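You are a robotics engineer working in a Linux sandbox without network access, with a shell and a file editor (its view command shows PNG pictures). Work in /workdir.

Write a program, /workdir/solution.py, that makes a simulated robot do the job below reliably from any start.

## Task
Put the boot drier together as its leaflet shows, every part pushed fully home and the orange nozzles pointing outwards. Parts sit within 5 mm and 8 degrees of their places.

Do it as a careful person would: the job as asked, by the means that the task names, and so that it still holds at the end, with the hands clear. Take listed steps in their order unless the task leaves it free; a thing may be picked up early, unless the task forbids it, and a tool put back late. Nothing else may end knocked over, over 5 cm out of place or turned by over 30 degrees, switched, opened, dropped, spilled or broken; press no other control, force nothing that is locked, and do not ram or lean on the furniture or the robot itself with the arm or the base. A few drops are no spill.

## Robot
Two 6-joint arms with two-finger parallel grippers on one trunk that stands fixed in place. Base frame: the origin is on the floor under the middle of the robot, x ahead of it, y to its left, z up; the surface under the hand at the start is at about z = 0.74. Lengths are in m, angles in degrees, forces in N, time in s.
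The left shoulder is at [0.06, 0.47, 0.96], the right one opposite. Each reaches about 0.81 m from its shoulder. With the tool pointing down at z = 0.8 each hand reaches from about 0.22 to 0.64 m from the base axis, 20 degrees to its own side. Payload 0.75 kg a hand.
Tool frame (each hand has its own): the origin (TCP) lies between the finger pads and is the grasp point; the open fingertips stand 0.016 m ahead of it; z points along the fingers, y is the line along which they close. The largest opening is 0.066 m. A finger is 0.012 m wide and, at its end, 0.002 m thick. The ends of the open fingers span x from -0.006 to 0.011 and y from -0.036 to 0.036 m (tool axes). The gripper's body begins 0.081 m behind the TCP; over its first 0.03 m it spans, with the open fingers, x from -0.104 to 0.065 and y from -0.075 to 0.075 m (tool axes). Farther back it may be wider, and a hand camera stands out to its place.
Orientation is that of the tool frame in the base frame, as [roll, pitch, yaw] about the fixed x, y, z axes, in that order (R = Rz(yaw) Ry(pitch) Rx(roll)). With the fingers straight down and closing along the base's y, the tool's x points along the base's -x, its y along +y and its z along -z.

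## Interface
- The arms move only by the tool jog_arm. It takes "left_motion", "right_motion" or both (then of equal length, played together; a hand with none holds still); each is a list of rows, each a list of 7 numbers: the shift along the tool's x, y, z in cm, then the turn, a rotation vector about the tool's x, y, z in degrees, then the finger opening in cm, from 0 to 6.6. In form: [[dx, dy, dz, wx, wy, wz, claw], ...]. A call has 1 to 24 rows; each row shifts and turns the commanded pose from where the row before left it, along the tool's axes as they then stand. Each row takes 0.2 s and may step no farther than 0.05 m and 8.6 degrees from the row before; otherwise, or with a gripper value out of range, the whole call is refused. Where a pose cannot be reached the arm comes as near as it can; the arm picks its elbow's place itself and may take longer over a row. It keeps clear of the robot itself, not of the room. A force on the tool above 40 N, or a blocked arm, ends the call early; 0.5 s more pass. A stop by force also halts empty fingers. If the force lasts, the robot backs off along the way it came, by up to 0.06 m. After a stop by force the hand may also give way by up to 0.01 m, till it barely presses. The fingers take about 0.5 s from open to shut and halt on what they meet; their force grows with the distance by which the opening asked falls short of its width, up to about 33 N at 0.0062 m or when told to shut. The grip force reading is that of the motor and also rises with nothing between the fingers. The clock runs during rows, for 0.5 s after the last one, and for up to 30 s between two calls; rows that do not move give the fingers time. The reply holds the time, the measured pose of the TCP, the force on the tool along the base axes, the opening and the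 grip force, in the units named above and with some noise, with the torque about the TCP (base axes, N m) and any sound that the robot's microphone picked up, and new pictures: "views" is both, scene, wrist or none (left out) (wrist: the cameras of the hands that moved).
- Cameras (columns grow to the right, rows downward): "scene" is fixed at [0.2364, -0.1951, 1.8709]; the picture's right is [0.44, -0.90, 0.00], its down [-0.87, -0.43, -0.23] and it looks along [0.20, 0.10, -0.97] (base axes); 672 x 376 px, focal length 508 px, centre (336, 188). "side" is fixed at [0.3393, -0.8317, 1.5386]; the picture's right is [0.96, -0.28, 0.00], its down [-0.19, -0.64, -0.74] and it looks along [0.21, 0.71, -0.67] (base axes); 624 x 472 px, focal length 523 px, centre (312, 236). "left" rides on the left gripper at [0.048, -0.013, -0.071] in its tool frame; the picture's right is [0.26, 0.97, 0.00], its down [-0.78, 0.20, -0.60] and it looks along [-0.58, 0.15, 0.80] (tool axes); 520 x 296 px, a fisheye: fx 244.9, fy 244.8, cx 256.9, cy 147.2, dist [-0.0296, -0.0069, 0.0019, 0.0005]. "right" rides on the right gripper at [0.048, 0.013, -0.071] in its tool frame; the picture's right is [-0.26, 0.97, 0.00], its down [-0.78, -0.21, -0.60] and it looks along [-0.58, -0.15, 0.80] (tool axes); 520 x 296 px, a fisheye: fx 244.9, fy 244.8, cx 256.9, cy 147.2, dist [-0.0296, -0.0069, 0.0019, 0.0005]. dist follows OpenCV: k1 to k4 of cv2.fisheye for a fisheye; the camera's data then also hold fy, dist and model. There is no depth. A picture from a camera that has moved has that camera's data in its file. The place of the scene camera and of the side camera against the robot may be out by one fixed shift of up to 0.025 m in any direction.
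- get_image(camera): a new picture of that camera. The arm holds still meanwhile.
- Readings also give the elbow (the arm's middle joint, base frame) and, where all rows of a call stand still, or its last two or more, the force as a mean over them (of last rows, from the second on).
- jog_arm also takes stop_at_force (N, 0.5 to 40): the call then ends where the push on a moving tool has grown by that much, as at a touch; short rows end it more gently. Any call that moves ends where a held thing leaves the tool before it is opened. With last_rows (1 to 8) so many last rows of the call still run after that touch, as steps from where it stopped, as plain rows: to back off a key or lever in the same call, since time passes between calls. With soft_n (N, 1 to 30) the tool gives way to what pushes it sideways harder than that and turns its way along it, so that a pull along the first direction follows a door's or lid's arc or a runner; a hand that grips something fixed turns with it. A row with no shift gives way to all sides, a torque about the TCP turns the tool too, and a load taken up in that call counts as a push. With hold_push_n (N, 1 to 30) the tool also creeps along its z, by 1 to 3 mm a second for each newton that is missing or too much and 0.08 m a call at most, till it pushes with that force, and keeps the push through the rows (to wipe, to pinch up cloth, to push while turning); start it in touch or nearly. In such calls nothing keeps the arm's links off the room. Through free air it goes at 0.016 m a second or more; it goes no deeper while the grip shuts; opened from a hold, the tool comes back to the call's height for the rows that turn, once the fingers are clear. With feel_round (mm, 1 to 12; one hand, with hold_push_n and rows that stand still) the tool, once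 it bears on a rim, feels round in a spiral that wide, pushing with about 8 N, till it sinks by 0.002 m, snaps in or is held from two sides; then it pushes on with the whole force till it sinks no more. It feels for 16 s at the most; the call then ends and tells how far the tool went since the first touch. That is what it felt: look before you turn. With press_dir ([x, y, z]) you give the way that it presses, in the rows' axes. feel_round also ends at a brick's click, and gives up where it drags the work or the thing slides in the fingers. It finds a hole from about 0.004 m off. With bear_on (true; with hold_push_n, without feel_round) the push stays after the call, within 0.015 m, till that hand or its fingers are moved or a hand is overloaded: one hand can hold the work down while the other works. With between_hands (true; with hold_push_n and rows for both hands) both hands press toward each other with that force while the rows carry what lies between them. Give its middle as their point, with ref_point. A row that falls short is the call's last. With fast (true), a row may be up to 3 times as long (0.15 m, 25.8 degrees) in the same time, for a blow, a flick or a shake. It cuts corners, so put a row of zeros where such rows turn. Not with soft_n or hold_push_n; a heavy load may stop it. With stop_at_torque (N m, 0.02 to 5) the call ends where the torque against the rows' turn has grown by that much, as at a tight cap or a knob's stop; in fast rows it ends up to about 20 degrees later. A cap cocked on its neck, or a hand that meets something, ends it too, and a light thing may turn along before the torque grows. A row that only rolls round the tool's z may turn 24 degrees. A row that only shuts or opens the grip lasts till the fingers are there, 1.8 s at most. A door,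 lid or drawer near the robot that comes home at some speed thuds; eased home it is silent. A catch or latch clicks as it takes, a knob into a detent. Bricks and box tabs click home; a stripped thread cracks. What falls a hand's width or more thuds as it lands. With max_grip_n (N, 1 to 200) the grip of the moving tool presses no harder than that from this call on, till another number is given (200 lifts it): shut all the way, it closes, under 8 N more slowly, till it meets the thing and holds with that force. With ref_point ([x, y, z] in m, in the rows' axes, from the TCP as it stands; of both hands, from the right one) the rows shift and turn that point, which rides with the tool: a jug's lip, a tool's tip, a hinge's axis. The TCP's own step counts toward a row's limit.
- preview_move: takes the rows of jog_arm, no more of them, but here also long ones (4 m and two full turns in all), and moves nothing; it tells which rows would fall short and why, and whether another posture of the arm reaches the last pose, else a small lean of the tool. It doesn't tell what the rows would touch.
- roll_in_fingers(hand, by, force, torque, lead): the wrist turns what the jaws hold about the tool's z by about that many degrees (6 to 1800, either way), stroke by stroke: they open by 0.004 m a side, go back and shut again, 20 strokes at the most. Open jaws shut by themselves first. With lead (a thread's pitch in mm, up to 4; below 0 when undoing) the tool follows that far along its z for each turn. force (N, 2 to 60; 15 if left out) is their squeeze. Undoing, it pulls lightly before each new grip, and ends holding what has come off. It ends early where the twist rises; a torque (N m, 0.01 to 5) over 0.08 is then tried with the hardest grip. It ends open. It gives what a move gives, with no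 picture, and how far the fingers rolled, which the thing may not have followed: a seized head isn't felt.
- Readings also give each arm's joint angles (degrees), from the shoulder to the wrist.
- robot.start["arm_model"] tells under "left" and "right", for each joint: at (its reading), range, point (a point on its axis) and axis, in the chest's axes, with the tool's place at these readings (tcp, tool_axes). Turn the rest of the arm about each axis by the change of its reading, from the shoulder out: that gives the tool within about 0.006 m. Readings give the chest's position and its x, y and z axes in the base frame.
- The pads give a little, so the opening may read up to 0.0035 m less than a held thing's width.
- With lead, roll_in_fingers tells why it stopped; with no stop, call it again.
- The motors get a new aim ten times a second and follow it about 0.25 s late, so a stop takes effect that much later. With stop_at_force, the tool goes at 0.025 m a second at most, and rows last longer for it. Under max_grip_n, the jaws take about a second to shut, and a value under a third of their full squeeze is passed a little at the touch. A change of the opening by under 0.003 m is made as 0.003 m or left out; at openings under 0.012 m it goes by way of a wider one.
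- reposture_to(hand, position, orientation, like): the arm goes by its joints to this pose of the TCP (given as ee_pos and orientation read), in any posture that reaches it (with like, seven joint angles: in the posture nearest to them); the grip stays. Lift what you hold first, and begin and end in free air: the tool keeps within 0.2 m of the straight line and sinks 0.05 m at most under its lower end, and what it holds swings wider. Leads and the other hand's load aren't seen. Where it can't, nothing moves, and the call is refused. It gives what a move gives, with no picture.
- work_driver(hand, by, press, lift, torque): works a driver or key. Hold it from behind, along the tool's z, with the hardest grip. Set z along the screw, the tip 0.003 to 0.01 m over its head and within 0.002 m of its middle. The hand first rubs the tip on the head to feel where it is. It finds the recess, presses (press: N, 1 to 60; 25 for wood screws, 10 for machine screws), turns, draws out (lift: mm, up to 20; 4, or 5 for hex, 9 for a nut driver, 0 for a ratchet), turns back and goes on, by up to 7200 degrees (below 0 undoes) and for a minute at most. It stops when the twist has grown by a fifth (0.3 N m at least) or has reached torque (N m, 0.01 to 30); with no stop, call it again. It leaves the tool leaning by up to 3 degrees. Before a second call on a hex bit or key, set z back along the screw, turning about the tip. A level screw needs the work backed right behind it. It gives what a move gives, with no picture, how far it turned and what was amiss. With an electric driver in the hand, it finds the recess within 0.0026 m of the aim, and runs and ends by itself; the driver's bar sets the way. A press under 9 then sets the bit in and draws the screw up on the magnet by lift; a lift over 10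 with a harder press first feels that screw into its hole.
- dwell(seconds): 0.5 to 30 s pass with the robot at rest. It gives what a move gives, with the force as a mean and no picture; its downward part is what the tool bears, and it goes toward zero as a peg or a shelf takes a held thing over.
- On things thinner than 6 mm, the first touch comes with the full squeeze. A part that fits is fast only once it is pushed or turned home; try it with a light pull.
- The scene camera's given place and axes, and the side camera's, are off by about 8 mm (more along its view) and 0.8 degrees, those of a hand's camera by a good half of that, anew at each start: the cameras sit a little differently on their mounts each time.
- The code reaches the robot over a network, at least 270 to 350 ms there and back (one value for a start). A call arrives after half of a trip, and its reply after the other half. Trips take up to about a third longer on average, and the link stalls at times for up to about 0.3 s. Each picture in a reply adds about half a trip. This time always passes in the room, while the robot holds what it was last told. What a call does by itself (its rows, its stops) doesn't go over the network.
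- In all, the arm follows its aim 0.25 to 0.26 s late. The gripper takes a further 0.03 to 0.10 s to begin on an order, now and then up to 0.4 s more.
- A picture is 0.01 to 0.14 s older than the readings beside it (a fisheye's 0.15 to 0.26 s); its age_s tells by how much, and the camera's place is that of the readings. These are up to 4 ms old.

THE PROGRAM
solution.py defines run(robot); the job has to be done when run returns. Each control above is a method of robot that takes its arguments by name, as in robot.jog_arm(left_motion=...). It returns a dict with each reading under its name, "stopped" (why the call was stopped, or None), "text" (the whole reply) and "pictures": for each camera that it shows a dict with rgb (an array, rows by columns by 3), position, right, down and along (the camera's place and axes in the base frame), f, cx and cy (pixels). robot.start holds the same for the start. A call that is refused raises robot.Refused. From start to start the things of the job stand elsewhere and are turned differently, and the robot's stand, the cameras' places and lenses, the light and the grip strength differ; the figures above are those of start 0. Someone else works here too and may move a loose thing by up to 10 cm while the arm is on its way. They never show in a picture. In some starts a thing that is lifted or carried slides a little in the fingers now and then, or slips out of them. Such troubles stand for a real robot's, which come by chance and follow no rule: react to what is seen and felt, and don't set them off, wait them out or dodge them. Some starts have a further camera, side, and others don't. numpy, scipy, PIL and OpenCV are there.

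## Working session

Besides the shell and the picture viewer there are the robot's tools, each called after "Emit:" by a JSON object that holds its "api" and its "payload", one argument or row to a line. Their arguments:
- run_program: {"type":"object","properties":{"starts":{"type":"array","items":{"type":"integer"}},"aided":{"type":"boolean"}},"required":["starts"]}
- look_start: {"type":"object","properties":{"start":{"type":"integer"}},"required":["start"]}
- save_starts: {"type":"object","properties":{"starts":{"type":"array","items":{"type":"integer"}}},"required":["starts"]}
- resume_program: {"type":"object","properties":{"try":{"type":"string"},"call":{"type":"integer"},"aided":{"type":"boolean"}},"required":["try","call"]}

Start 0 reads:
time_s: 0.0
left_ee_pos: [0.313, 0.1649, 1.078]
left_orientation: [179.1, -0.9, 179.8]
left_contact_force: [-0.4, -0.1, -0.5]
left_ft_torque: [-0.03, -0.04, -0.03]
left_gripper_width: 0.0659
left_grasp_force: 0.0
left_joint angles: [50.3, 8.3, 0.0, 76.1, 0.1, 96.9, 50.1]
left_elbow: [0.125, 0.3911, 1.2479]
right_ee_pos: [0.3362, -0.1074, 1.0385]
right_orientation: [-179.0, -0.6, -179.7]
right_contact_force: [-0.9, -0.5, 0.7]
right_ft_torque: [0.0, 0.04, -0.02]
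right_gripper_width: 0.0659
right_grasp_force: 0.1
right_joint angles: [52.7, 20.4, 0.0, 66.1, -0.1, 94.7, 52.4]
right_elbow: [0.1569, -0.3419, 1.22]
chest position: [-0.0001, -0.0001, 0.96]
chest axes: [[1.0, -0.0002, 0.0], [0.0002, 1.0, 0.0], [0.0, 0.0, 1.0]]
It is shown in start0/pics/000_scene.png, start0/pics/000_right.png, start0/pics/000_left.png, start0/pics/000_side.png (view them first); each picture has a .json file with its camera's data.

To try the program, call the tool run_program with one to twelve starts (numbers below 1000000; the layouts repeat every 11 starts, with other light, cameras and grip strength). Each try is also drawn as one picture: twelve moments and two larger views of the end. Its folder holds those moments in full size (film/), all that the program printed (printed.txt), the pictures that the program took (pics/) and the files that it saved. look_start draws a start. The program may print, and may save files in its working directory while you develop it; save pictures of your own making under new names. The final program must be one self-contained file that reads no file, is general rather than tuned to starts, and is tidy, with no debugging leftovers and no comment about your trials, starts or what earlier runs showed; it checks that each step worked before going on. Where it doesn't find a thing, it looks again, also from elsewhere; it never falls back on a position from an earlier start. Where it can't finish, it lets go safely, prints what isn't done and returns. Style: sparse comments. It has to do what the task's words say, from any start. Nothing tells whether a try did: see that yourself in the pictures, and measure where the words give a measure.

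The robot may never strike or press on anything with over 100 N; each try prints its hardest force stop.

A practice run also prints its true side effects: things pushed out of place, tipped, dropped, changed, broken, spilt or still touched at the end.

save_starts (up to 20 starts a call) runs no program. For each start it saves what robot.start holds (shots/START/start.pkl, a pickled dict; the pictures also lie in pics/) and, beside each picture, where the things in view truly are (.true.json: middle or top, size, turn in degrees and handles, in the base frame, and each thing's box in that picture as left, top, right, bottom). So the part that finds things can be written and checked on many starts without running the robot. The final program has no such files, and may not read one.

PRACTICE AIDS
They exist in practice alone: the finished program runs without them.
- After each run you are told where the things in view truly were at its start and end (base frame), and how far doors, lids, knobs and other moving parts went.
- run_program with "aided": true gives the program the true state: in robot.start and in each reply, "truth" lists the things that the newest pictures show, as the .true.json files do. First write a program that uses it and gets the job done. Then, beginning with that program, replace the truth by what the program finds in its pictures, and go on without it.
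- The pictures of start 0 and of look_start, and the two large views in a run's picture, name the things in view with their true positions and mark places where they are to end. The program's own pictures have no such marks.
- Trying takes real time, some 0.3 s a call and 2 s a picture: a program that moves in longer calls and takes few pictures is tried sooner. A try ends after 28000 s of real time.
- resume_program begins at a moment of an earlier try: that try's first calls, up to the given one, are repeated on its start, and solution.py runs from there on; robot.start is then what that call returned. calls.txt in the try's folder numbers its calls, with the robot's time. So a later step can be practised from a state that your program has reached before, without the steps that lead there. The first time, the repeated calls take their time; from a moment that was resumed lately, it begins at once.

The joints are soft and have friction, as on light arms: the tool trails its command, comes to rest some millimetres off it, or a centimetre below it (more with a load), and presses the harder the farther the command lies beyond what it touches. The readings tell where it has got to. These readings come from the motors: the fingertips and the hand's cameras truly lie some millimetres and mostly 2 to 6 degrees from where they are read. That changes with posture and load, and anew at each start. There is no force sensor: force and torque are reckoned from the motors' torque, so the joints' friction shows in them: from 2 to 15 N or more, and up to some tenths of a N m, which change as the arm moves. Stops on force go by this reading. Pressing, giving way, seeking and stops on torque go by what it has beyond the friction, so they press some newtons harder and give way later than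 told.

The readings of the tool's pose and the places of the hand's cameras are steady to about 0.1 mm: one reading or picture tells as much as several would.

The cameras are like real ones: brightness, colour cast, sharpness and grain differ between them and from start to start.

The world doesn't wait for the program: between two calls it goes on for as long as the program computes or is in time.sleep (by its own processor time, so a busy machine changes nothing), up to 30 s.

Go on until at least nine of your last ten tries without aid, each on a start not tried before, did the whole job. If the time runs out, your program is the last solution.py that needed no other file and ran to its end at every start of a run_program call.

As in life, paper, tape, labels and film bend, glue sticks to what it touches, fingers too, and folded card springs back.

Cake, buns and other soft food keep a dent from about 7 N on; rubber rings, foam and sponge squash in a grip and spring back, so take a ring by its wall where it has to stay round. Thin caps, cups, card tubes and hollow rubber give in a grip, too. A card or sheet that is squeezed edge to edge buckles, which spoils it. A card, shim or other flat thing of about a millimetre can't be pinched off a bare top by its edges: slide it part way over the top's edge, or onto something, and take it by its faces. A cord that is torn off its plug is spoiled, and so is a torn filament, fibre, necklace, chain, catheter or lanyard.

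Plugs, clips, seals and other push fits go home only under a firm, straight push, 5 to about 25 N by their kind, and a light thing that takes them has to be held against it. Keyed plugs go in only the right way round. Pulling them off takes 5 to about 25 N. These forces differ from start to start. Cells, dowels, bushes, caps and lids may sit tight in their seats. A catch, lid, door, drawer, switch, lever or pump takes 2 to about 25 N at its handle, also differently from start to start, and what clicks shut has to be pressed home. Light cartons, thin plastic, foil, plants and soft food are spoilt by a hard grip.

```bash
cd /workdir; ls -laR . | head -50; cat start0/pics/*.json; nproc; free -g; python3 -c "import cv2, scipy, numpy; print(cv2.__version__, scipy.__version__, numpy.__version__)"
```

```text
.:
total 16
drwxr-xr-x  4 agent agent 4096 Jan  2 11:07 .
drwxr-xr-x 22 root  root  4096 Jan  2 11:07 ..
drwxr-xr-x  2 agent agent 4096 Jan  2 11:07 pics
drwxr-xr-x  3 agent agent 4096 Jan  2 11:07 start0

./pics:
total 8
drwxr-xr-x 2 agent agent 4096 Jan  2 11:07 .
drwxr-xr-x 4 agent agent 4096 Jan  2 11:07 ..

./start0:
total 12
drwxr-xr-x 3 agent agent 4096 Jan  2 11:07 .
drwxr-xr-x 4 agent agent 4096 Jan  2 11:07 ..
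drwxr-xr-x 2 agent agent 4096 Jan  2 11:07 pics

./start0/pics:
total 1248
drwxr-xr-x 2 agent agent   4096 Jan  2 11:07 .
drwxr-xr-x 3 agent agent   4096 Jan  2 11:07 ..
-rw-r--r-- 1 agent agent    270 Jan  1  1970 000_left.json
-rw-r--r-- 1 agent agent 206254 Jan  1  1970 000_left.png
-rw-r--r-- 1 agent agent    276 Jan  1  1970 000_right.json
-rw-r--r-- 1 agent agent 202491 Jan  1  1970 000_right.png
-rw-r--r-- 1 agent agent    199 Jan  1  1970 000_scene.json
-rw-r--r-- 1 agent agent 379880 Jan  1  1970 000_scene.png
-rw-r--r-- 1 agent agent    199 Jan  1  1970 000_side.json
-rw-r--r-- 1 agent agent 456023 Jan  1  1970 000_side.png
{"position": [0.266, 0.1508, 1.1494], "right": [-0.2511, 0.9678, 0.02], "down": [0.7852, 0.1917, 0.5888], "along": [0.566, 0.1635, -0.808], "f": 244.9, "cx": 256.9, "cy": 147.2, "fy": 244.8, "dist": [-0.0296, -0.0069, 0.0019, 0.0005], "model": "fisheye", "age_s": 0.198}{"position": [0.2904, -0.0944, 1.1101], "right": [0.2522, 0.9675, -0.0198], "down": [0.783, -0.192, 0.5916], "along": [0.5687, -0.1647, -0.8059], "f": 244.9, "cx": 256.9, "cy": 147.2, "fy": 244.8, "dist": [-0.0296, -0.0069, 0.0019, 0.0005], "model": "fisheye", "age_s": 0.157}{"position": [0.2364, -0.1951, 1.8709], "right": [0.4418, -0.8971, 0.0], "down": [-0.8736, -0.4301, -0.2277], "along": [0.2043, 0.1006, -0.9737], "f": 508.3, "cx": 336.0, "cy": 188.0, "age_s": 0.116}{"position": [0.3393, -0.8317, 1.5386], "right": [0.9594, -0.2822, 0.0], "down": [-0.1892, -0.6433, -0.7418], "along": [0.2093, 0.7117, -0.6706], "f": 523.2, "cx": 312.0, "cy": 236.0, "age_s": 0.102}2
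               total        used        free      shared  buff/cache   available
Mem:               3           0           3           0           0           3
Swap:              0           0           0
4.12.0 1.16.1 2.3.5
```

View /workdir/start0/pics/000_scene.png

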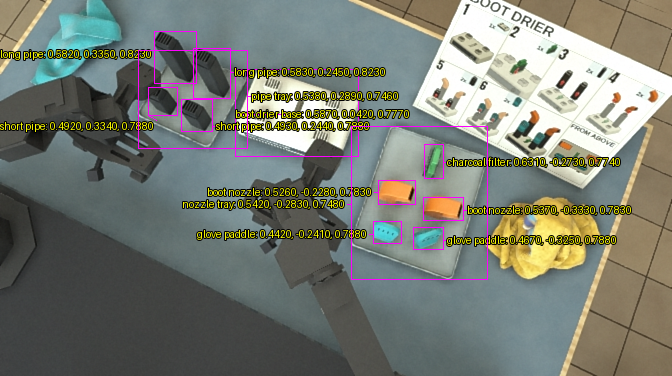

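View /workdir/start0/pics/000_side.png

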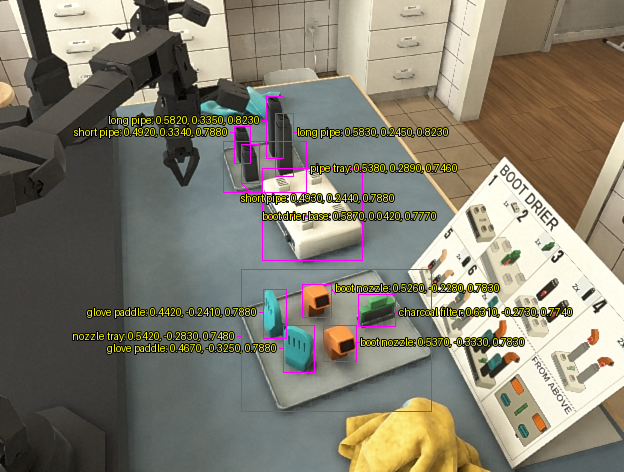

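View /workdir/start0/pics/000_left.png

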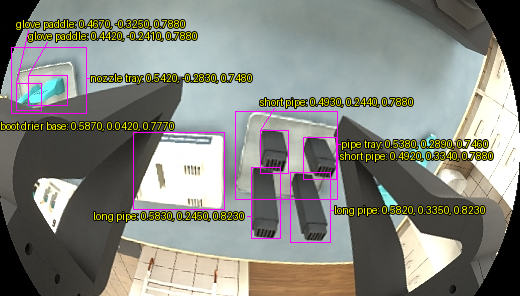

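View /workdir/start0/pics/000_right.png

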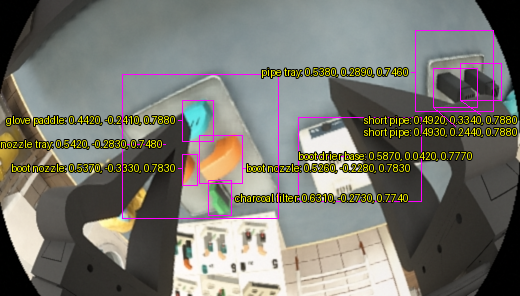

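Emit:
{"api": "save_starts", "payload": {
  "starts": [0,1,2,3,4,5,6,7,8,9,10,11,12,13,14,15,16,17,18,19]
}}

```text
shots/0: start.pkl, pics/000_scene.true.json, pics/000_right.true.json, pics/000_left.true.json, pics/000_side.true.json
shots/1: start.pkl, pics/000_scene.true.json, pics/000_right.true.json, pics/000_left.true.json, pics/000_side.true.json
shots/2: start.pkl, pics/000_scene.true.json, pics/000_right.true.json, pics/000_left.true.json, pics/000_side.true.json
shots/3: start.pkl, pics/000_scene.true.json, pics/000_right.true.json, pics/000_left.true.json, pics/000_side.true.json
shots/4: start.pkl, pics/000_scene.true.json, pics/000_right.true.json, pics/000_left.true.json, pics/000_side.true.json
shots/5: start.pkl, pics/000_scene.true.json, pics/000_right.true.json, pics/000_left.true.json, pics/000_side.true.json
shots/6: start.pkl, pics/000_scene.true.json, pics/000_right.true.json, pics/000_left.true.json, pics/000_side.true.json
shots/7: start.pkl, pics/000_scene.true.json, pics/000_right.true.json, pics/000_left.true.json, pics/000_side.true.json
shots/8: start.pkl, pics/000_scene.true.json, pics/000_right.true.json, pics/000_left.true.json, pics/000_side.true.json
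shots/9: start.pkl, pics/000_scene.true.json, pics/000_right.true.json, pics/000_left.true.json, pics/000_side.true.json
shots/10: start.pkl, pics/000_scene.true.json, pics/000_right.true.json, pics/000_left.true.json, pics/000_side.true.json
shots/11: start.pkl, pics/000_scene.true.json, pics/000_right.true.json, pics/000_left.true.json, pics/000_side.true.json
shots/12: start.pkl, pics/000_scene.true.json, pics/000_right.true.json, pics/000_left.true.json, pics/000_side.true.json
shots/13: start.pkl, pics/000_scene.true.json, pics/000_right.true.json, pics/000_left.true.json, pics/000_side.true.json
shots/14: start.pkl, pics/000_scene.true.json, pics/000_right.true.json, pics/000_left.true.json, pics/000_side.true.json
shots/15: start.pkl, pics/000_scene.true.json, pics/000_right.true.json, pics/000_left.true.json, pics/000_side.true.json
shots/16: start.pkl, pics/000_scene.true.json, pics/000_right.true.json, pics/000_left.true.json, pics/000_side.true.json
shots/17: start.pkl, pics/000_scene.true.json, pics/000_right.true.json, pics/000_left.true.json, pics/000_side.true.json
shots/18: start.pkl, pics/000_scene.true.json, pics/000_right.true.json, pics/000_left.true.json, pics/000_side.true.json
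shots/19: start.pkl, pics/000_scene.true.json, pics/000_right.true.json, pics/000_left.true.json, pics/000_side.true.json
```

```bash
cd /workdir; ls shots/0 shots/0/pics; python3 -c "
import json
print(json.dumps(json.load(open('shots/0/pics/000_scene.true.json')),indent=0)[:6000].replace('\n',' '))
import pickle
d=pickle.load(open('shots/0/start.pkl','rb'))
for k,v in d.items():
    if k!='pictures': print(k,v)
print({k:list(v.keys()) for k,v in d['pictures'].items()})
"; for i in $(seq 0 19); do ls shots/$i/pics/*.png | wc -l; done | tr '\n' ' '
```

```text
shots/0:
pics
start.pkl

shots/0/pics:
000_left.json
000_left.png
000_left.true.json
000_right.json
000_right.png
000_right.true.json
000_scene.json
000_scene.png
000_scene.true.json
000_side.json
000_side.png
000_side.true.json
{ "time_s": 0.0, "things": [ { "name": "boot drier base", "centre": [ 0.587, 0.042, 0.777 ], "size": [ 0.24, 0.158, 0.075 ], "yaw": -83.0, "tilt": 0, "foot_top_z": [ 0.74, 0.815 ], "box": [ 235, 69, 358, 156 ] }, { "name": "long pipe", "centre": [ 0.582, 0.335, 0.823 ], "size": [ 0.042, 0.034, 0.158 ], "yaw": -89.0, "tilt": 0, "foot_top_z": [ 0.744, 0.902 ], "box": [ 154, 31, 196, 83 ] }, { "name": "short pipe", "centre": [ 0.492, 0.334, 0.788 ], "size": [ 0.042, 0.034, 0.088 ], "yaw": -89.0, "tilt": 0, "foot_top_z": [ 0.744, 0.832 ], "box": [ 148, 87, 177, 115 ] }, { "name": "boot nozzle", "centre": [ 0.526, -0.228, 0.783 ], "size": [ 0.07, 0.036, 0.077 ], "yaw": -84.0, "tilt": 0, "foot_top_z": [ 0.744, 0.821 ], "box": [ 378, 180, 415, 204 ] }, { "name": "glove paddle", "centre": [ 0.442, -0.241, 0.788 ], "size": [ 0.054, 0.034, 0.088 ], "yaw": -84.0, "tilt": 0, "foot_top_z": [ 0.744, 0.832 ], "box": [ 373, 221, 401, 243 ] }, { "name": "long pipe", "centre": [ 0.583, 0.245, 0.823 ], "size":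 [ 0.042, 0.034, 0.158 ], "yaw": -89.0, "tilt": 0, "foot_top_z": [ 0.744, 0.902 ], "box": [ 193, 48, 230, 98 ] }, { "name": "short pipe", "centre": [ 0.493, 0.244, 0.788 ], "size": [ 0.042, 0.034, 0.088 ], "yaw": -89.0, "tilt": 0, "foot_top_z": [ 0.744, 0.832 ], "box": [ 181, 99, 212, 131 ] }, { "name": "boot nozzle", "centre": [ 0.537, -0.333, 0.783 ], "size": [ 0.07, 0.036, 0.077 ], "yaw": -84.0, "tilt": 0, "foot_top_z": [ 0.744, 0.821 ], "box": [ 423, 197, 463, 220 ] }, { "name": "glove paddle", "centre": [ 0.467, -0.325, 0.788 ], "size": [ 0.054, 0.034, 0.088 ], "yaw": -45.0, "tilt": 0, "foot_top_z": [ 0.744, 0.832 ], "box": [ 413, 227, 443, 249 ] }, { "name": "charcoal filter", "centre": [ 0.631, -0.273, 0.774 ], "size": [ 0.014, 0.07, 0.06 ], "yaw": -84.0, "tilt": 0, "foot_top_z": [ 0.744, 0.804 ], "box": [ 424, 144, 443, 178 ] }, { "name": "nozzle tray", "centre": [ 0.542, -0.283, 0.748 ], "size": [ 0.23, 0.29, 0.016 ], "yaw": -84.0, "tilt": 0, "foot_top_z": [ 0.74, 0.756 ], "box": [ 351, 126, 487, 279 ] }, { "name": "pipe tray", "centre": [ 0.538, 0.289, 0.746 ], "size": [ 0.19, 0.19, 0.012 ], "yaw": -89.0, "tilt": 0, "foot_top_z": [ 0.74, 0.752 ], "box": [ 138, 50, 247, 148 ] } ] }
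stopped None
text time_s: 0.0
left_ee_pos: [0.313, 0.1649, 1.078]
left_orientation: [179.1, -0.9, 179.8]
left_contact_force: [-0.4, -0.1, -0.5]
left_ft_torque: [-0.03, -0.04, -0.03]
left_gripper_width: 0.0659
left_grasp_force: 0.0
left_joint angles: [50.3, 8.3, 0.0, 76.1, 0.1, 96.9, 50.1]
left_elbow: [0.125, 0.3911, 1.2479]
right_ee_pos: [0.3362, -0.1074, 1.0385]
right_orientation: [-179.0, -0.6, -179.7]
right_contact_force: [-0.9, -0.5, 0.7]
right_ft_torque: [0.0, 0.04, -0.02]
right_gripper_width: 0.0659
right_grasp_force: 0.1
right_joint angles: [52.7, 20.4, 0.0, 66.1, -0.1, 94.7, 52.4]
right_elbow: [0.1569, -0.3419, 1.22]
chest position: [-0.0001, -0.0001, 0.96]
chest axes: [[1.0, -0.0002, 0.0], [0.0002, 1.0, 0.0], [0.0, 0.0, 1.0]]
time_s 0.0
left_ee_pos [0.313, 0.1649, 1.078]
left_orientation [179.1, -0.9, 179.8]
left_contact_force [-0.4, -0.1, -0.5]
left_ft_torque [-0.03, -0.04, -0.03]
left_gripper_width 0.0659
left_grasp_force 0.0
left_joint angles [50.3, 8.3, 0.0, 76.1, 0.1, 96.9, 50.1]
left_elbow [0.125, 0.3911, 1.2479]
right_ee_pos [0.3362, -0.1074, 1.0385]
right_orientation [-179.0, -0.6, -179.7]
right_contact_force [-0.9, -0.5, 0.7]
right_ft_torque [0.0, 0.04, -0.02]
right_gripper_width 0.0659
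right_grasp_force 0.1
right_joint angles [52.7, 20.4, 0.0, 66.1, -0.1, 94.7, 52.4]
right_elbow [0.1569, -0.3419, 1.22]
chest position [-0.0001, -0.0001, 0.96]
chest axes [[1.0, -0.0002, 0.0], [0.0002, 1.0, 0.0], [0.0, 0.0, 1.0]]
arm_model {'left': {'at': [50.3, 8.27, 0.0, 76.1, 0.09, 96.93, 50.06], 'range': [[-175.0, 175.0], [-104.0, 70.0], [0.0, 0.0], [2.0, 178.0], [-175.0, 175.0], [-105.0, 126.0], [-175.0, 175.0]], 'point': [[0.06, 0.47, -0.0481], [0.06, 0.47, 0.0], [0.06, 0.47, 0.0], [0.1252, 0.3915, 0.2883], [0.2524, 0.2383, 0.308], [0.3159, 0.1618, 0.3178], [0.3143, 0.1635, 0.2131]], 'axis': [[0.0, 0.0, -1.0], [0.7694, 0.6388, 0.0], [0.0, 0.0, 0.0], [0.7694, 0.6388, 0.0], [-0.6357, 0.7657, -0.0982], [0.7695, 0.6387, -0.0016], [0.0157, -0.0164, 0.9997]], 'slides': [False, False, False, False, False, False, False], 'tcp': [0.3129, 0.165, 0.1181], 'tool_axes': [[-0.9999, 0.0034, 0.0149], [0.0037, 0.9999, 0.0164], [-0.0149, 0.0164, -0.9998]]}, 'right': {'at': [52.74, 20.44, 0.0, 66.13, -0.08, 94.68, 52.39], 'range': [[-175.0, 175.0], [-104.0, 70.0], [0.0, 0.0], [2.0, 178.0], [-175.0, 175.0], [-105.0, 126.0], [-175.0, 175.0]], 'point': [[0.06, -0.47, -0.048], [0.06, -0.47, 0.0], [0.06, -0.47, 0.0], [0.1572, -0.3422, 0.2603], [0.2781, -0.1833, 0.2723], [0.3385, -0.1039, 0.2783], [0.3373, -0.1058, 0.1736]], 'axis': [[0.0, 0.0, 1.0], [-0.7959, 0.6055, 0.0], [0.0, 0.0, 0.0], [-0.7959, 0.6055, 0.0], [0.6044, 0.7944, 0.0599], [-0.7958, 0.6055, -0.0015], [-0.012, -0.0182, -0.9998]], 'slides': [False, False, False, False, False, False, False], 'tcp': [0.3362, -0.1075, 0.0786], 'tool_axes': [[-0.9999, -0.0051, 0.0113], [-0.0053, 0.9998, -0.0181], [-0.0112, -0.0182, -0.9998]]}}
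{'scene': ['position', 'right', 'down', 'along', 'f', 'cx', 'cy', 'age_s', 'rgb'], 'right': ['position', 'right', 'down', 'along', 'f', 'cx', 'cy', 'fy', 'dist', 'model', 'age_s', 'rgb'], 'left': ['position', 'right', 'down', 'along', 'f', 'cx', 'cy', 'fy', 'dist', 'model', 'age_s', 'rgb'], 'side': ['position', 'right', 'down', 'along', 'f', 'cx', 'cy', 'age_s', 'rgb']}
4 4 4 4 4 4 4 4 4 4 4 4 4 4 4 4 4 4 4 4 
```

```bash
cd /workdir; mkdir -p tmp; cat > tools.py <<'EOF'
import cv2, numpy as np, json, pickle
def up(src,dst,box=None,s=3):
    im=cv2.imread(src)
    if box: im=im[box[1]:box[3],box[0]:box[2]]
    cv2.imwrite(dst,cv2.resize(im,None,fx=s,fy=s,interpolation=cv2.INTER_CUBIC))
def mont(ims,dst,cols=3,s=1):
    ims=[cv2.imread(i) if isinstance(i,str) else i for i in ims]
    h=max(i.shape[0] for i in ims); w=max(i.shape[1] for i in ims)
    rows=(len(ims)+cols-1)//cols
    M=np.zeros((rows*h,cols*w,3),np.uint8)
    for k,i in enumerate(ims):
        M[k//cols*h:k//cols*h+i.shape[0],k%cols*w:k%cols*w+i.shape[1]]=i
    if s!=1: M=cv2.resize(M,None,fx=s,fy=s,interpolation=cv2.INTER_CUBIC if s>1 else cv2.INTER_AREA)
    cv2.imwrite(dst,M)
EOF
python3 -c "
from tools import *
mont([f'shots/{i}/pics/000_scene.png' for i in range(12)],'tmp/a.png',3)
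up('shots/0/pics/000_scene.png','tmp/b.png',(400,0,672,200),5)
up('shots/0/pics/000_side.png','tmp/c.png',(200,80,624,472),3)
"
```

```text
(no output)
```

View /workdir/tmp/a.png

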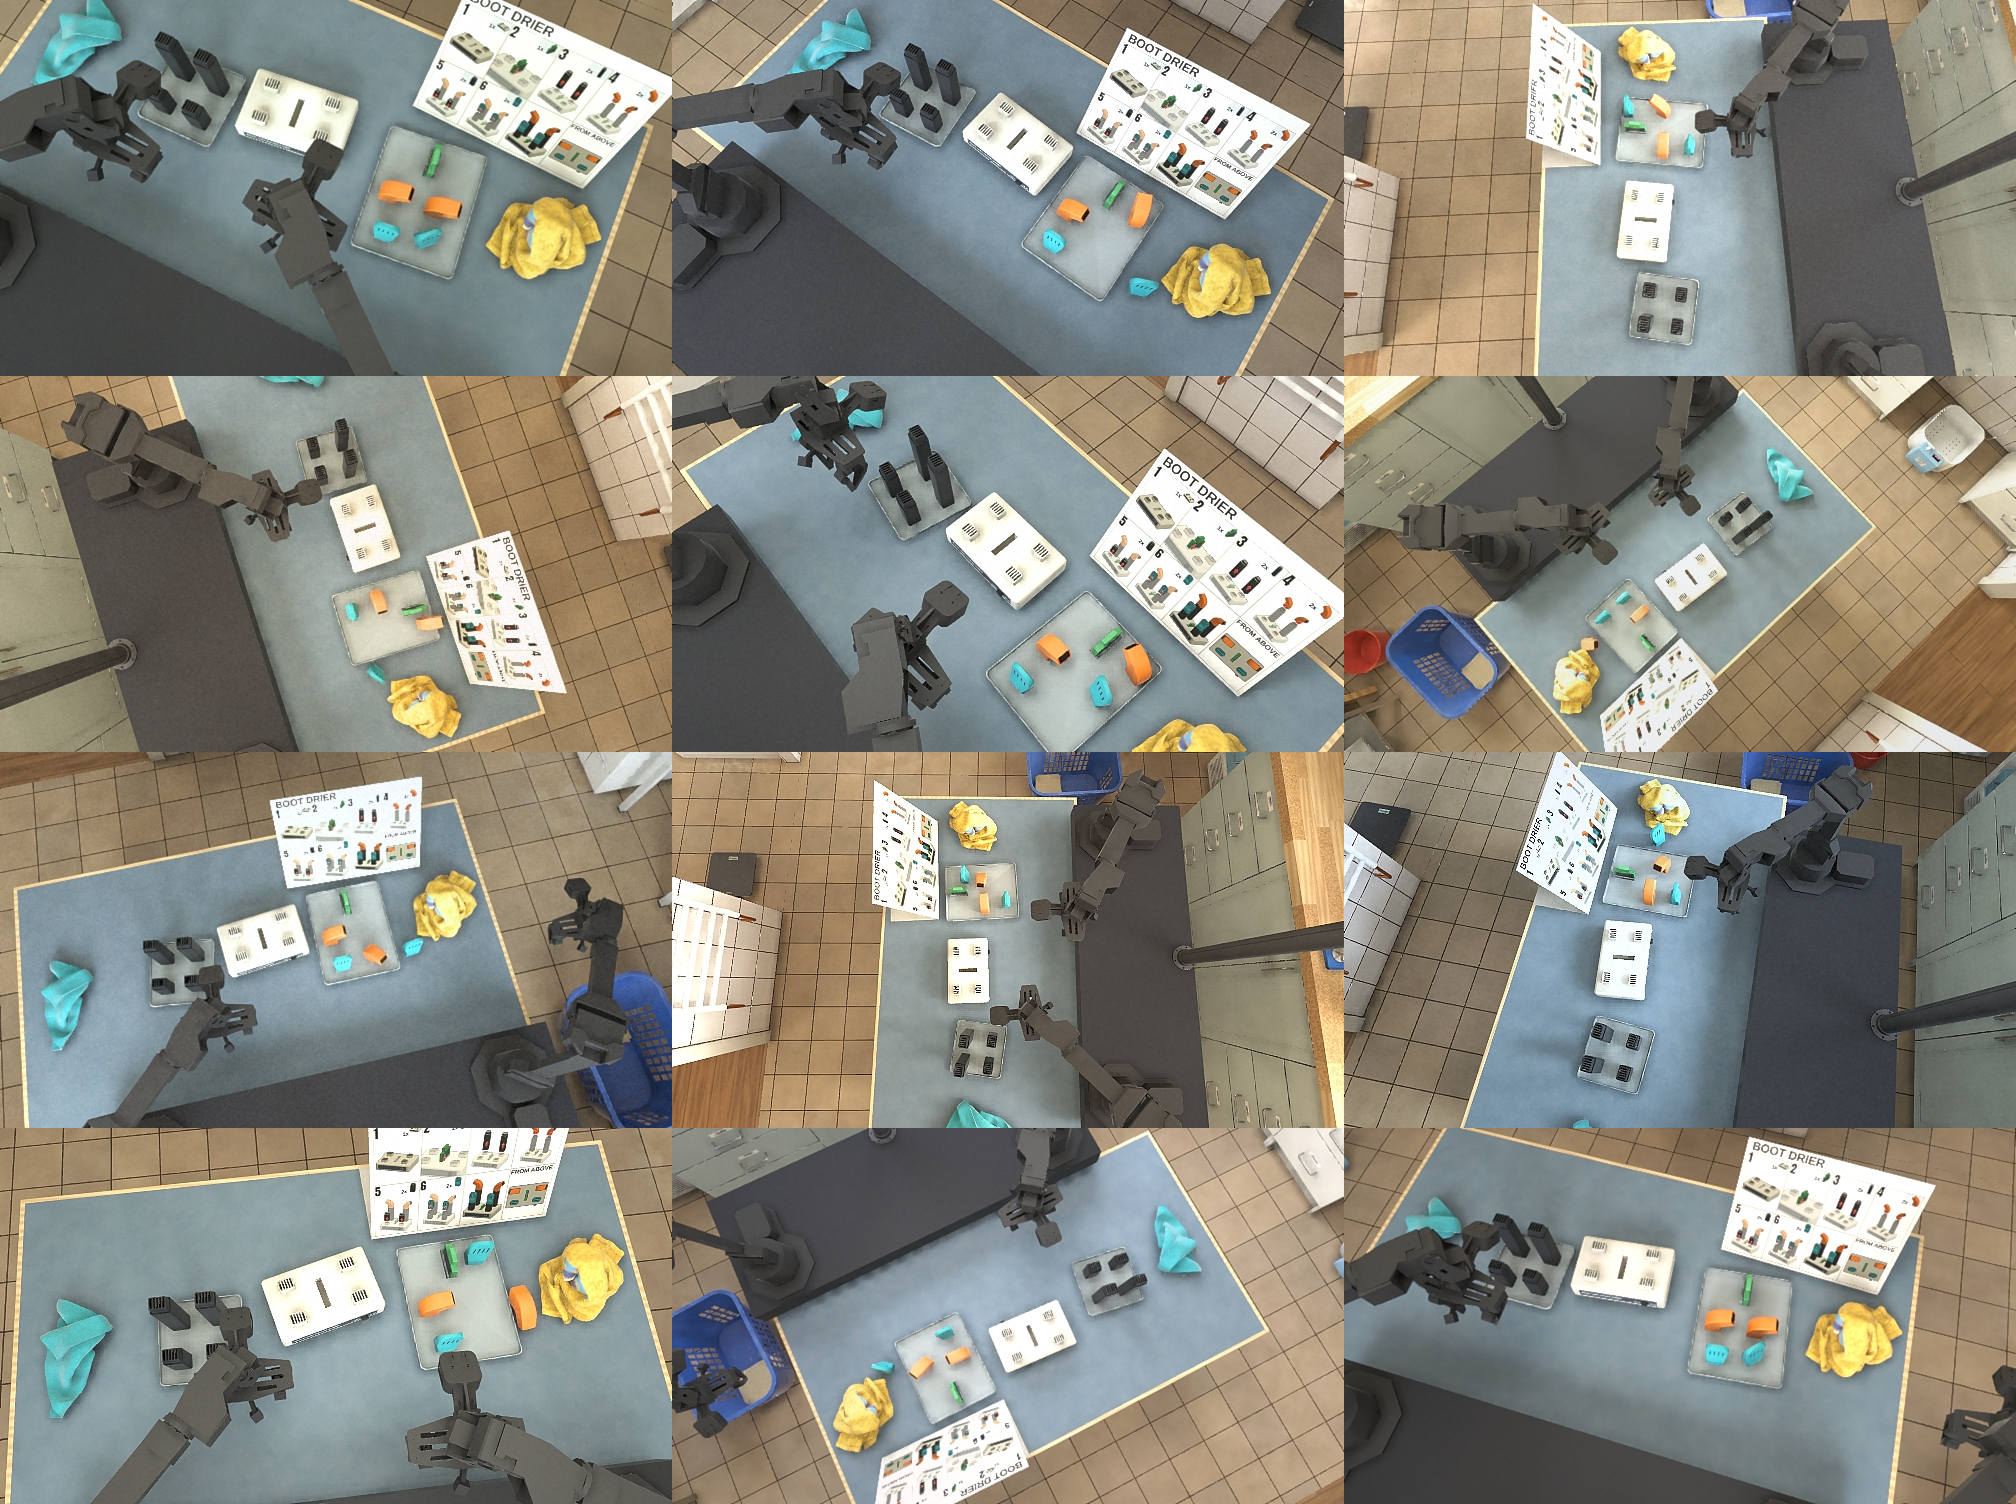

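View /workdir/tmp/b.png

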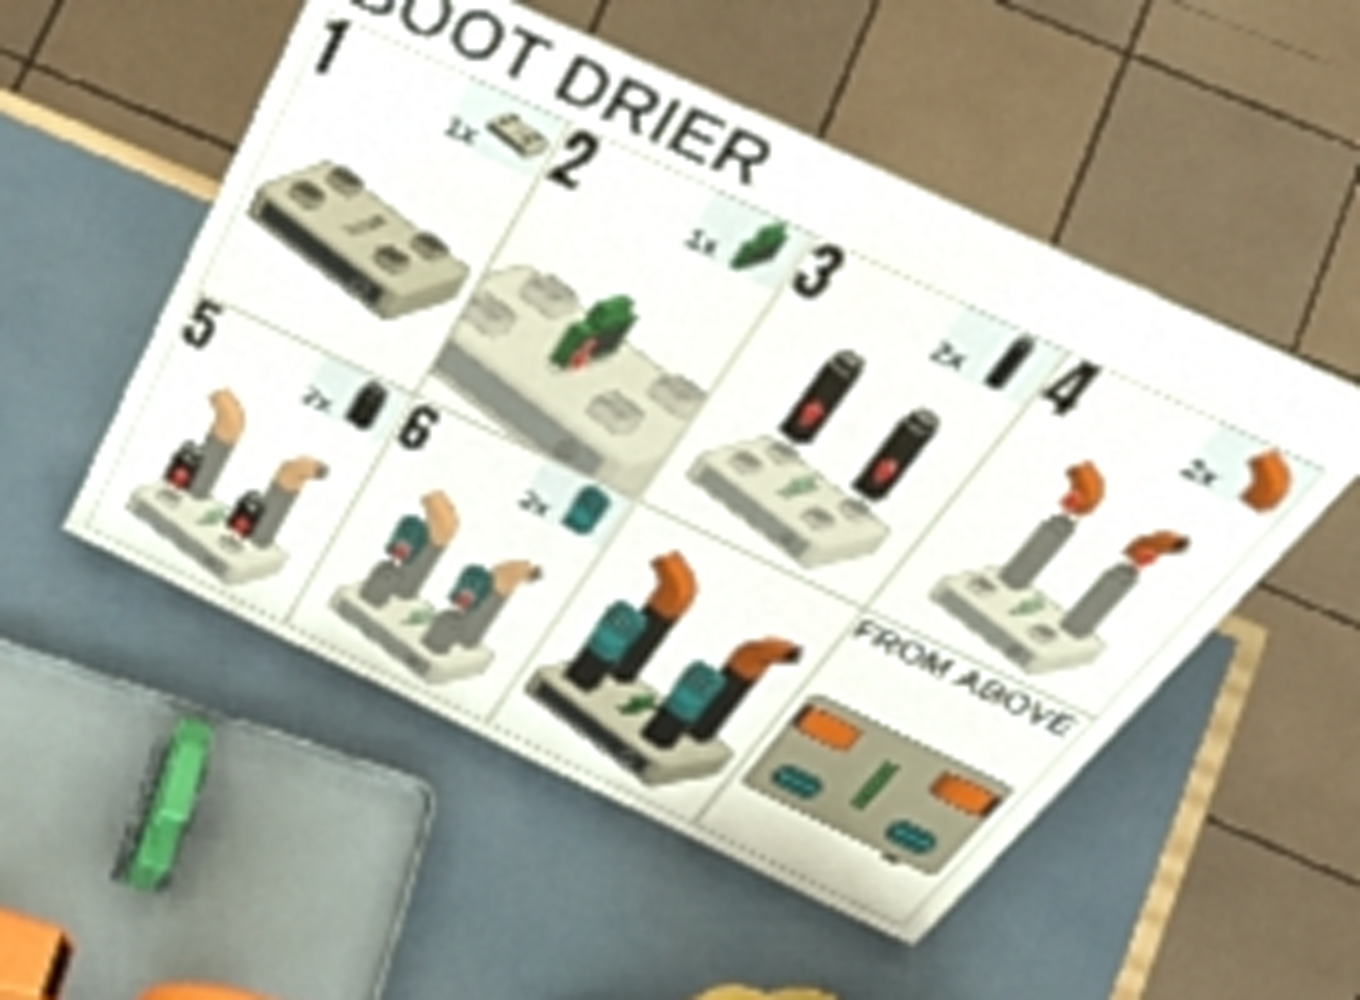

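View /workdir/tmp/c.png

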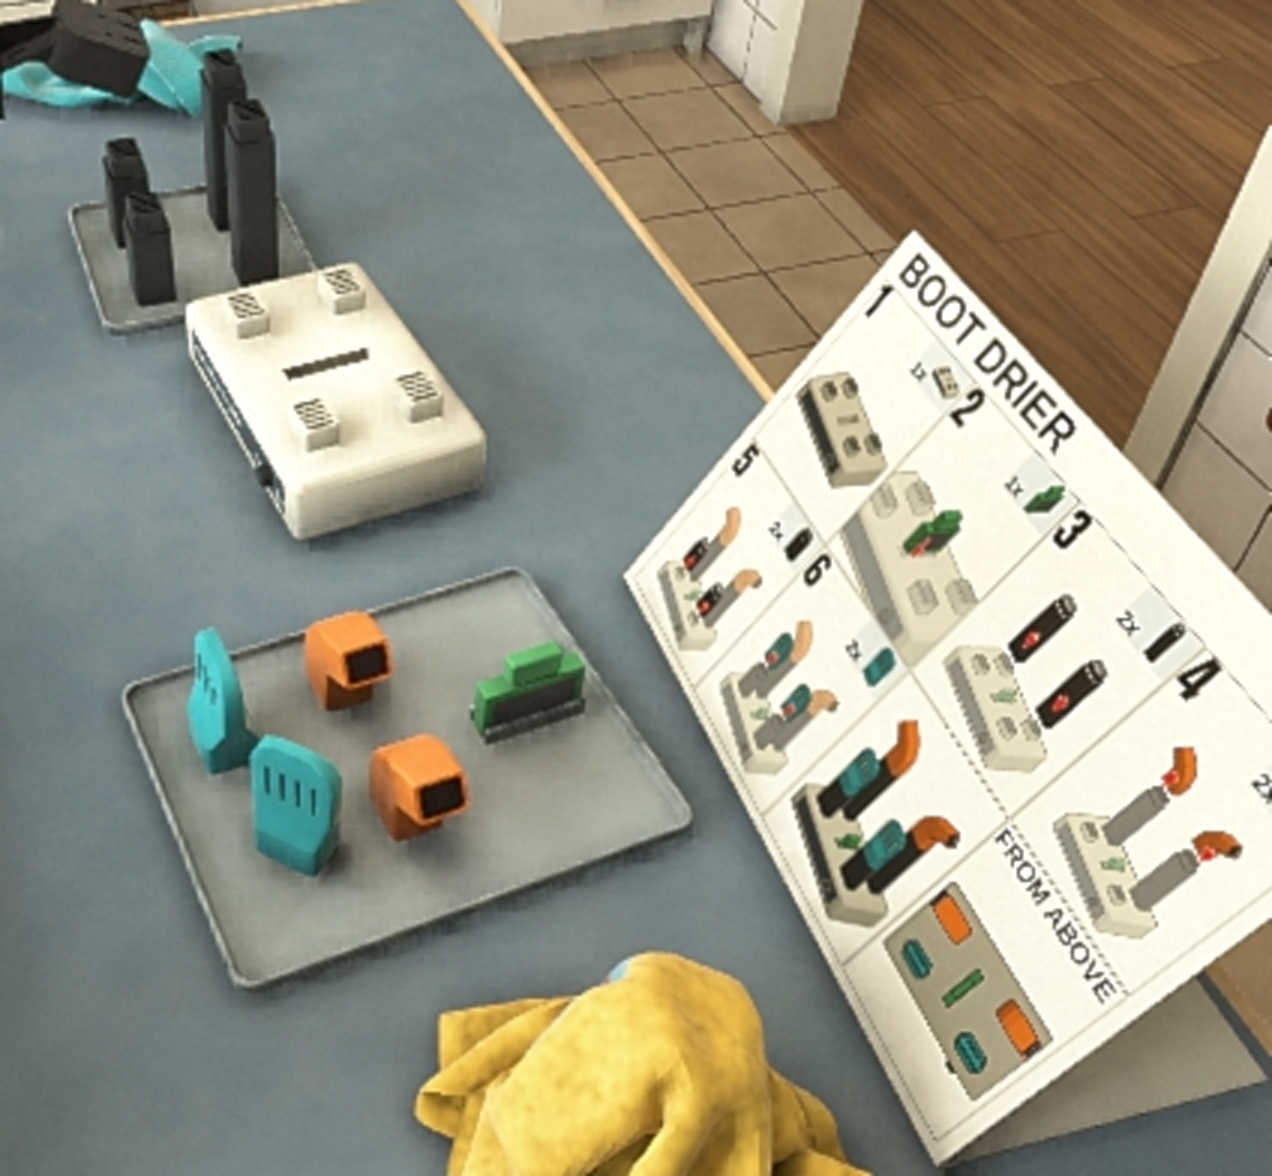

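```bash
cd /workdir; python3 -c "
import json,pickle,glob
for i in range(13):
    T={}
    for f in glob.glob(f'shots/{i}/pics/*.true.json'):
        for t in json.load(open(f))['things']:
            T[(t['name'],tuple(t['centre']))]=t
    d=pickle.load(open(f'shots/{i}/start.pkl','rb'))
    print('--',i,d['left_ee_pos'],d['left_orientation'],d['right_ee_pos'],d['right_orientation'],d['chest position'], d['arm_model']['left']['point'][1], d['arm_model']['right']['point'][1])
    print('   ', '; '.join(f\"{k[0].split()[0][:2]+k[0].split()[-1][:3]} {t['centre'][0]:.3f} {t['centre'][1]:.3f} {t['foot_top_z'][0]:.3f} {t['yaw']:.0f}\" for k,t in sorted(T.items())))
    print('   ',{k:(v['rgb'].shape,v['f'],v['position']) for k,v in d['pictures'].items() if k in ('scene','side')})
"

```

```text
-- 0 [0.313, 0.1649, 1.078] [179.1, -0.9, 179.8] [0.3362, -0.1074, 1.0385] [-179.0, -0.6, -179.7] [-0.0001, -0.0001, 0.96] [0.06, 0.47, 0.0] [0.06, -0.47, 0.0]
    bobas 0.587 0.042 0.740 -83; bonoz 0.526 -0.228 0.744 -84; bonoz 0.537 -0.333 0.744 -84; chfil 0.631 -0.273 0.744 -84; glpad 0.442 -0.241 0.744 -84; glpad 0.467 -0.325 0.744 -45; lopip 0.582 0.335 0.744 -89; lopip 0.583 0.245 0.744 -89; notra 0.542 -0.283 0.740 -84; pitra 0.538 0.289 0.740 -89; shpip 0.492 0.334 0.744 -89; shpip 0.493 0.244 0.744 -89
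    {'scene': ((376, 672, 3), 508.3, array([ 0.2364, -0.1951,  1.8709])), 'side': ((472, 624, 3), 523.2, array([ 0.3393, -0.8317,  1.5386]))}
-- 1 [0.2991, 0.1908, 1.1002] [179.1, -0.8, 179.8] [0.3447, -0.6924, 0.9653] [179.1, -1.2, 179.9] [0.0001, -0.0001, 0.96] [0.06, 0.47, 0.0] [0.06, -0.47, 0.0]Traceback (most recent call last):
  File "<string>", line 10, in <module>
    print('   ', '; '.join(f"{k[0].split()[0][:2]+k[0].split()[-1][:3]} {t['centre'][0]:.3f} {t['centre'][1]:.3f} {t['foot_top_z'][0]:.3f} {t['yaw']:.0f}" for k,t in sorted(T.items())))
                 ~~~~~~~~~^^^^^^^^^^^^^^^^^^^^^^^^^^^^^^^^^^^^^^^^^^^^^^^^^^^^^^^^^^^^^^^^^^^^^^^^^^^^^^^^^^^^^^^^^^^^^^^^^^^^^^^^^^^^^^^^^^^^^^^^^^^^^^^^^^^^^^^^^^^^^^^^^^^^^^^^^^^^^^
  File "<string>", line 10, in <genexpr>
    print('   ', '; '.join(f"{k[0].split()[0][:2]+k[0].split()[-1][:3]} {t['centre'][0]:.3f} {t['centre'][1]:.3f} {t['foot_top_z'][0]:.3f} {t['yaw']:.0f}" for k,t in sorted(T.items())))
                                                                                                                   ~^^^^^^^^^^^^^^
KeyError: 'foot_top_z'
```

Emit:
{"api": "look_start", "payload": {
  "start": 4
}}

```text
time_s: 0.0
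left_ee_pos: [0.3964, 0.3175, 1.0572]
left_orientation: [179.5, -1.1, -180.0]
left_contact_force: [-0.3, -0.4, -1.0]
left_ft_torque: [-0.01, 0.0, 0.02]
left_gripper_width: 0.066
left_grasp_force: 0.1
left_joint angles: [24.4, 2.7, 0.0, 87.3, 0.0, 91.2, 24.3]
left_elbow: [0.1271, 0.4401, 1.2568]
right_ee_pos: [0.2831, -0.052, 1.0614]
right_orientation: [-178.9, -0.7, -179.5]
right_contact_force: [-1.0, 0.0, -0.4]
right_ft_torque: [-0.03, 0.02, -0.03]
right_gripper_width: 0.066
right_grasp_force: 0.0
right_joint angles: [61.9, 25.7, 0.0, 53.5, 0.1, 102.2, 61.3]
right_elbow: [0.1469, -0.308, 1.2053]
chest position: [-0.0002, 0.0001, 0.96]
chest axes: [[1.0, 0.0, 0.0], [0.0, 1.0, 0.0], [0.0, 0.0, 1.0]]
pictures: runs/002_start4/pics/000_scene.png, runs/002_start4/pics/000_right.png, runs/002_start4/pics/000_left.png, runs/002_start4/pics/000_side.png
```

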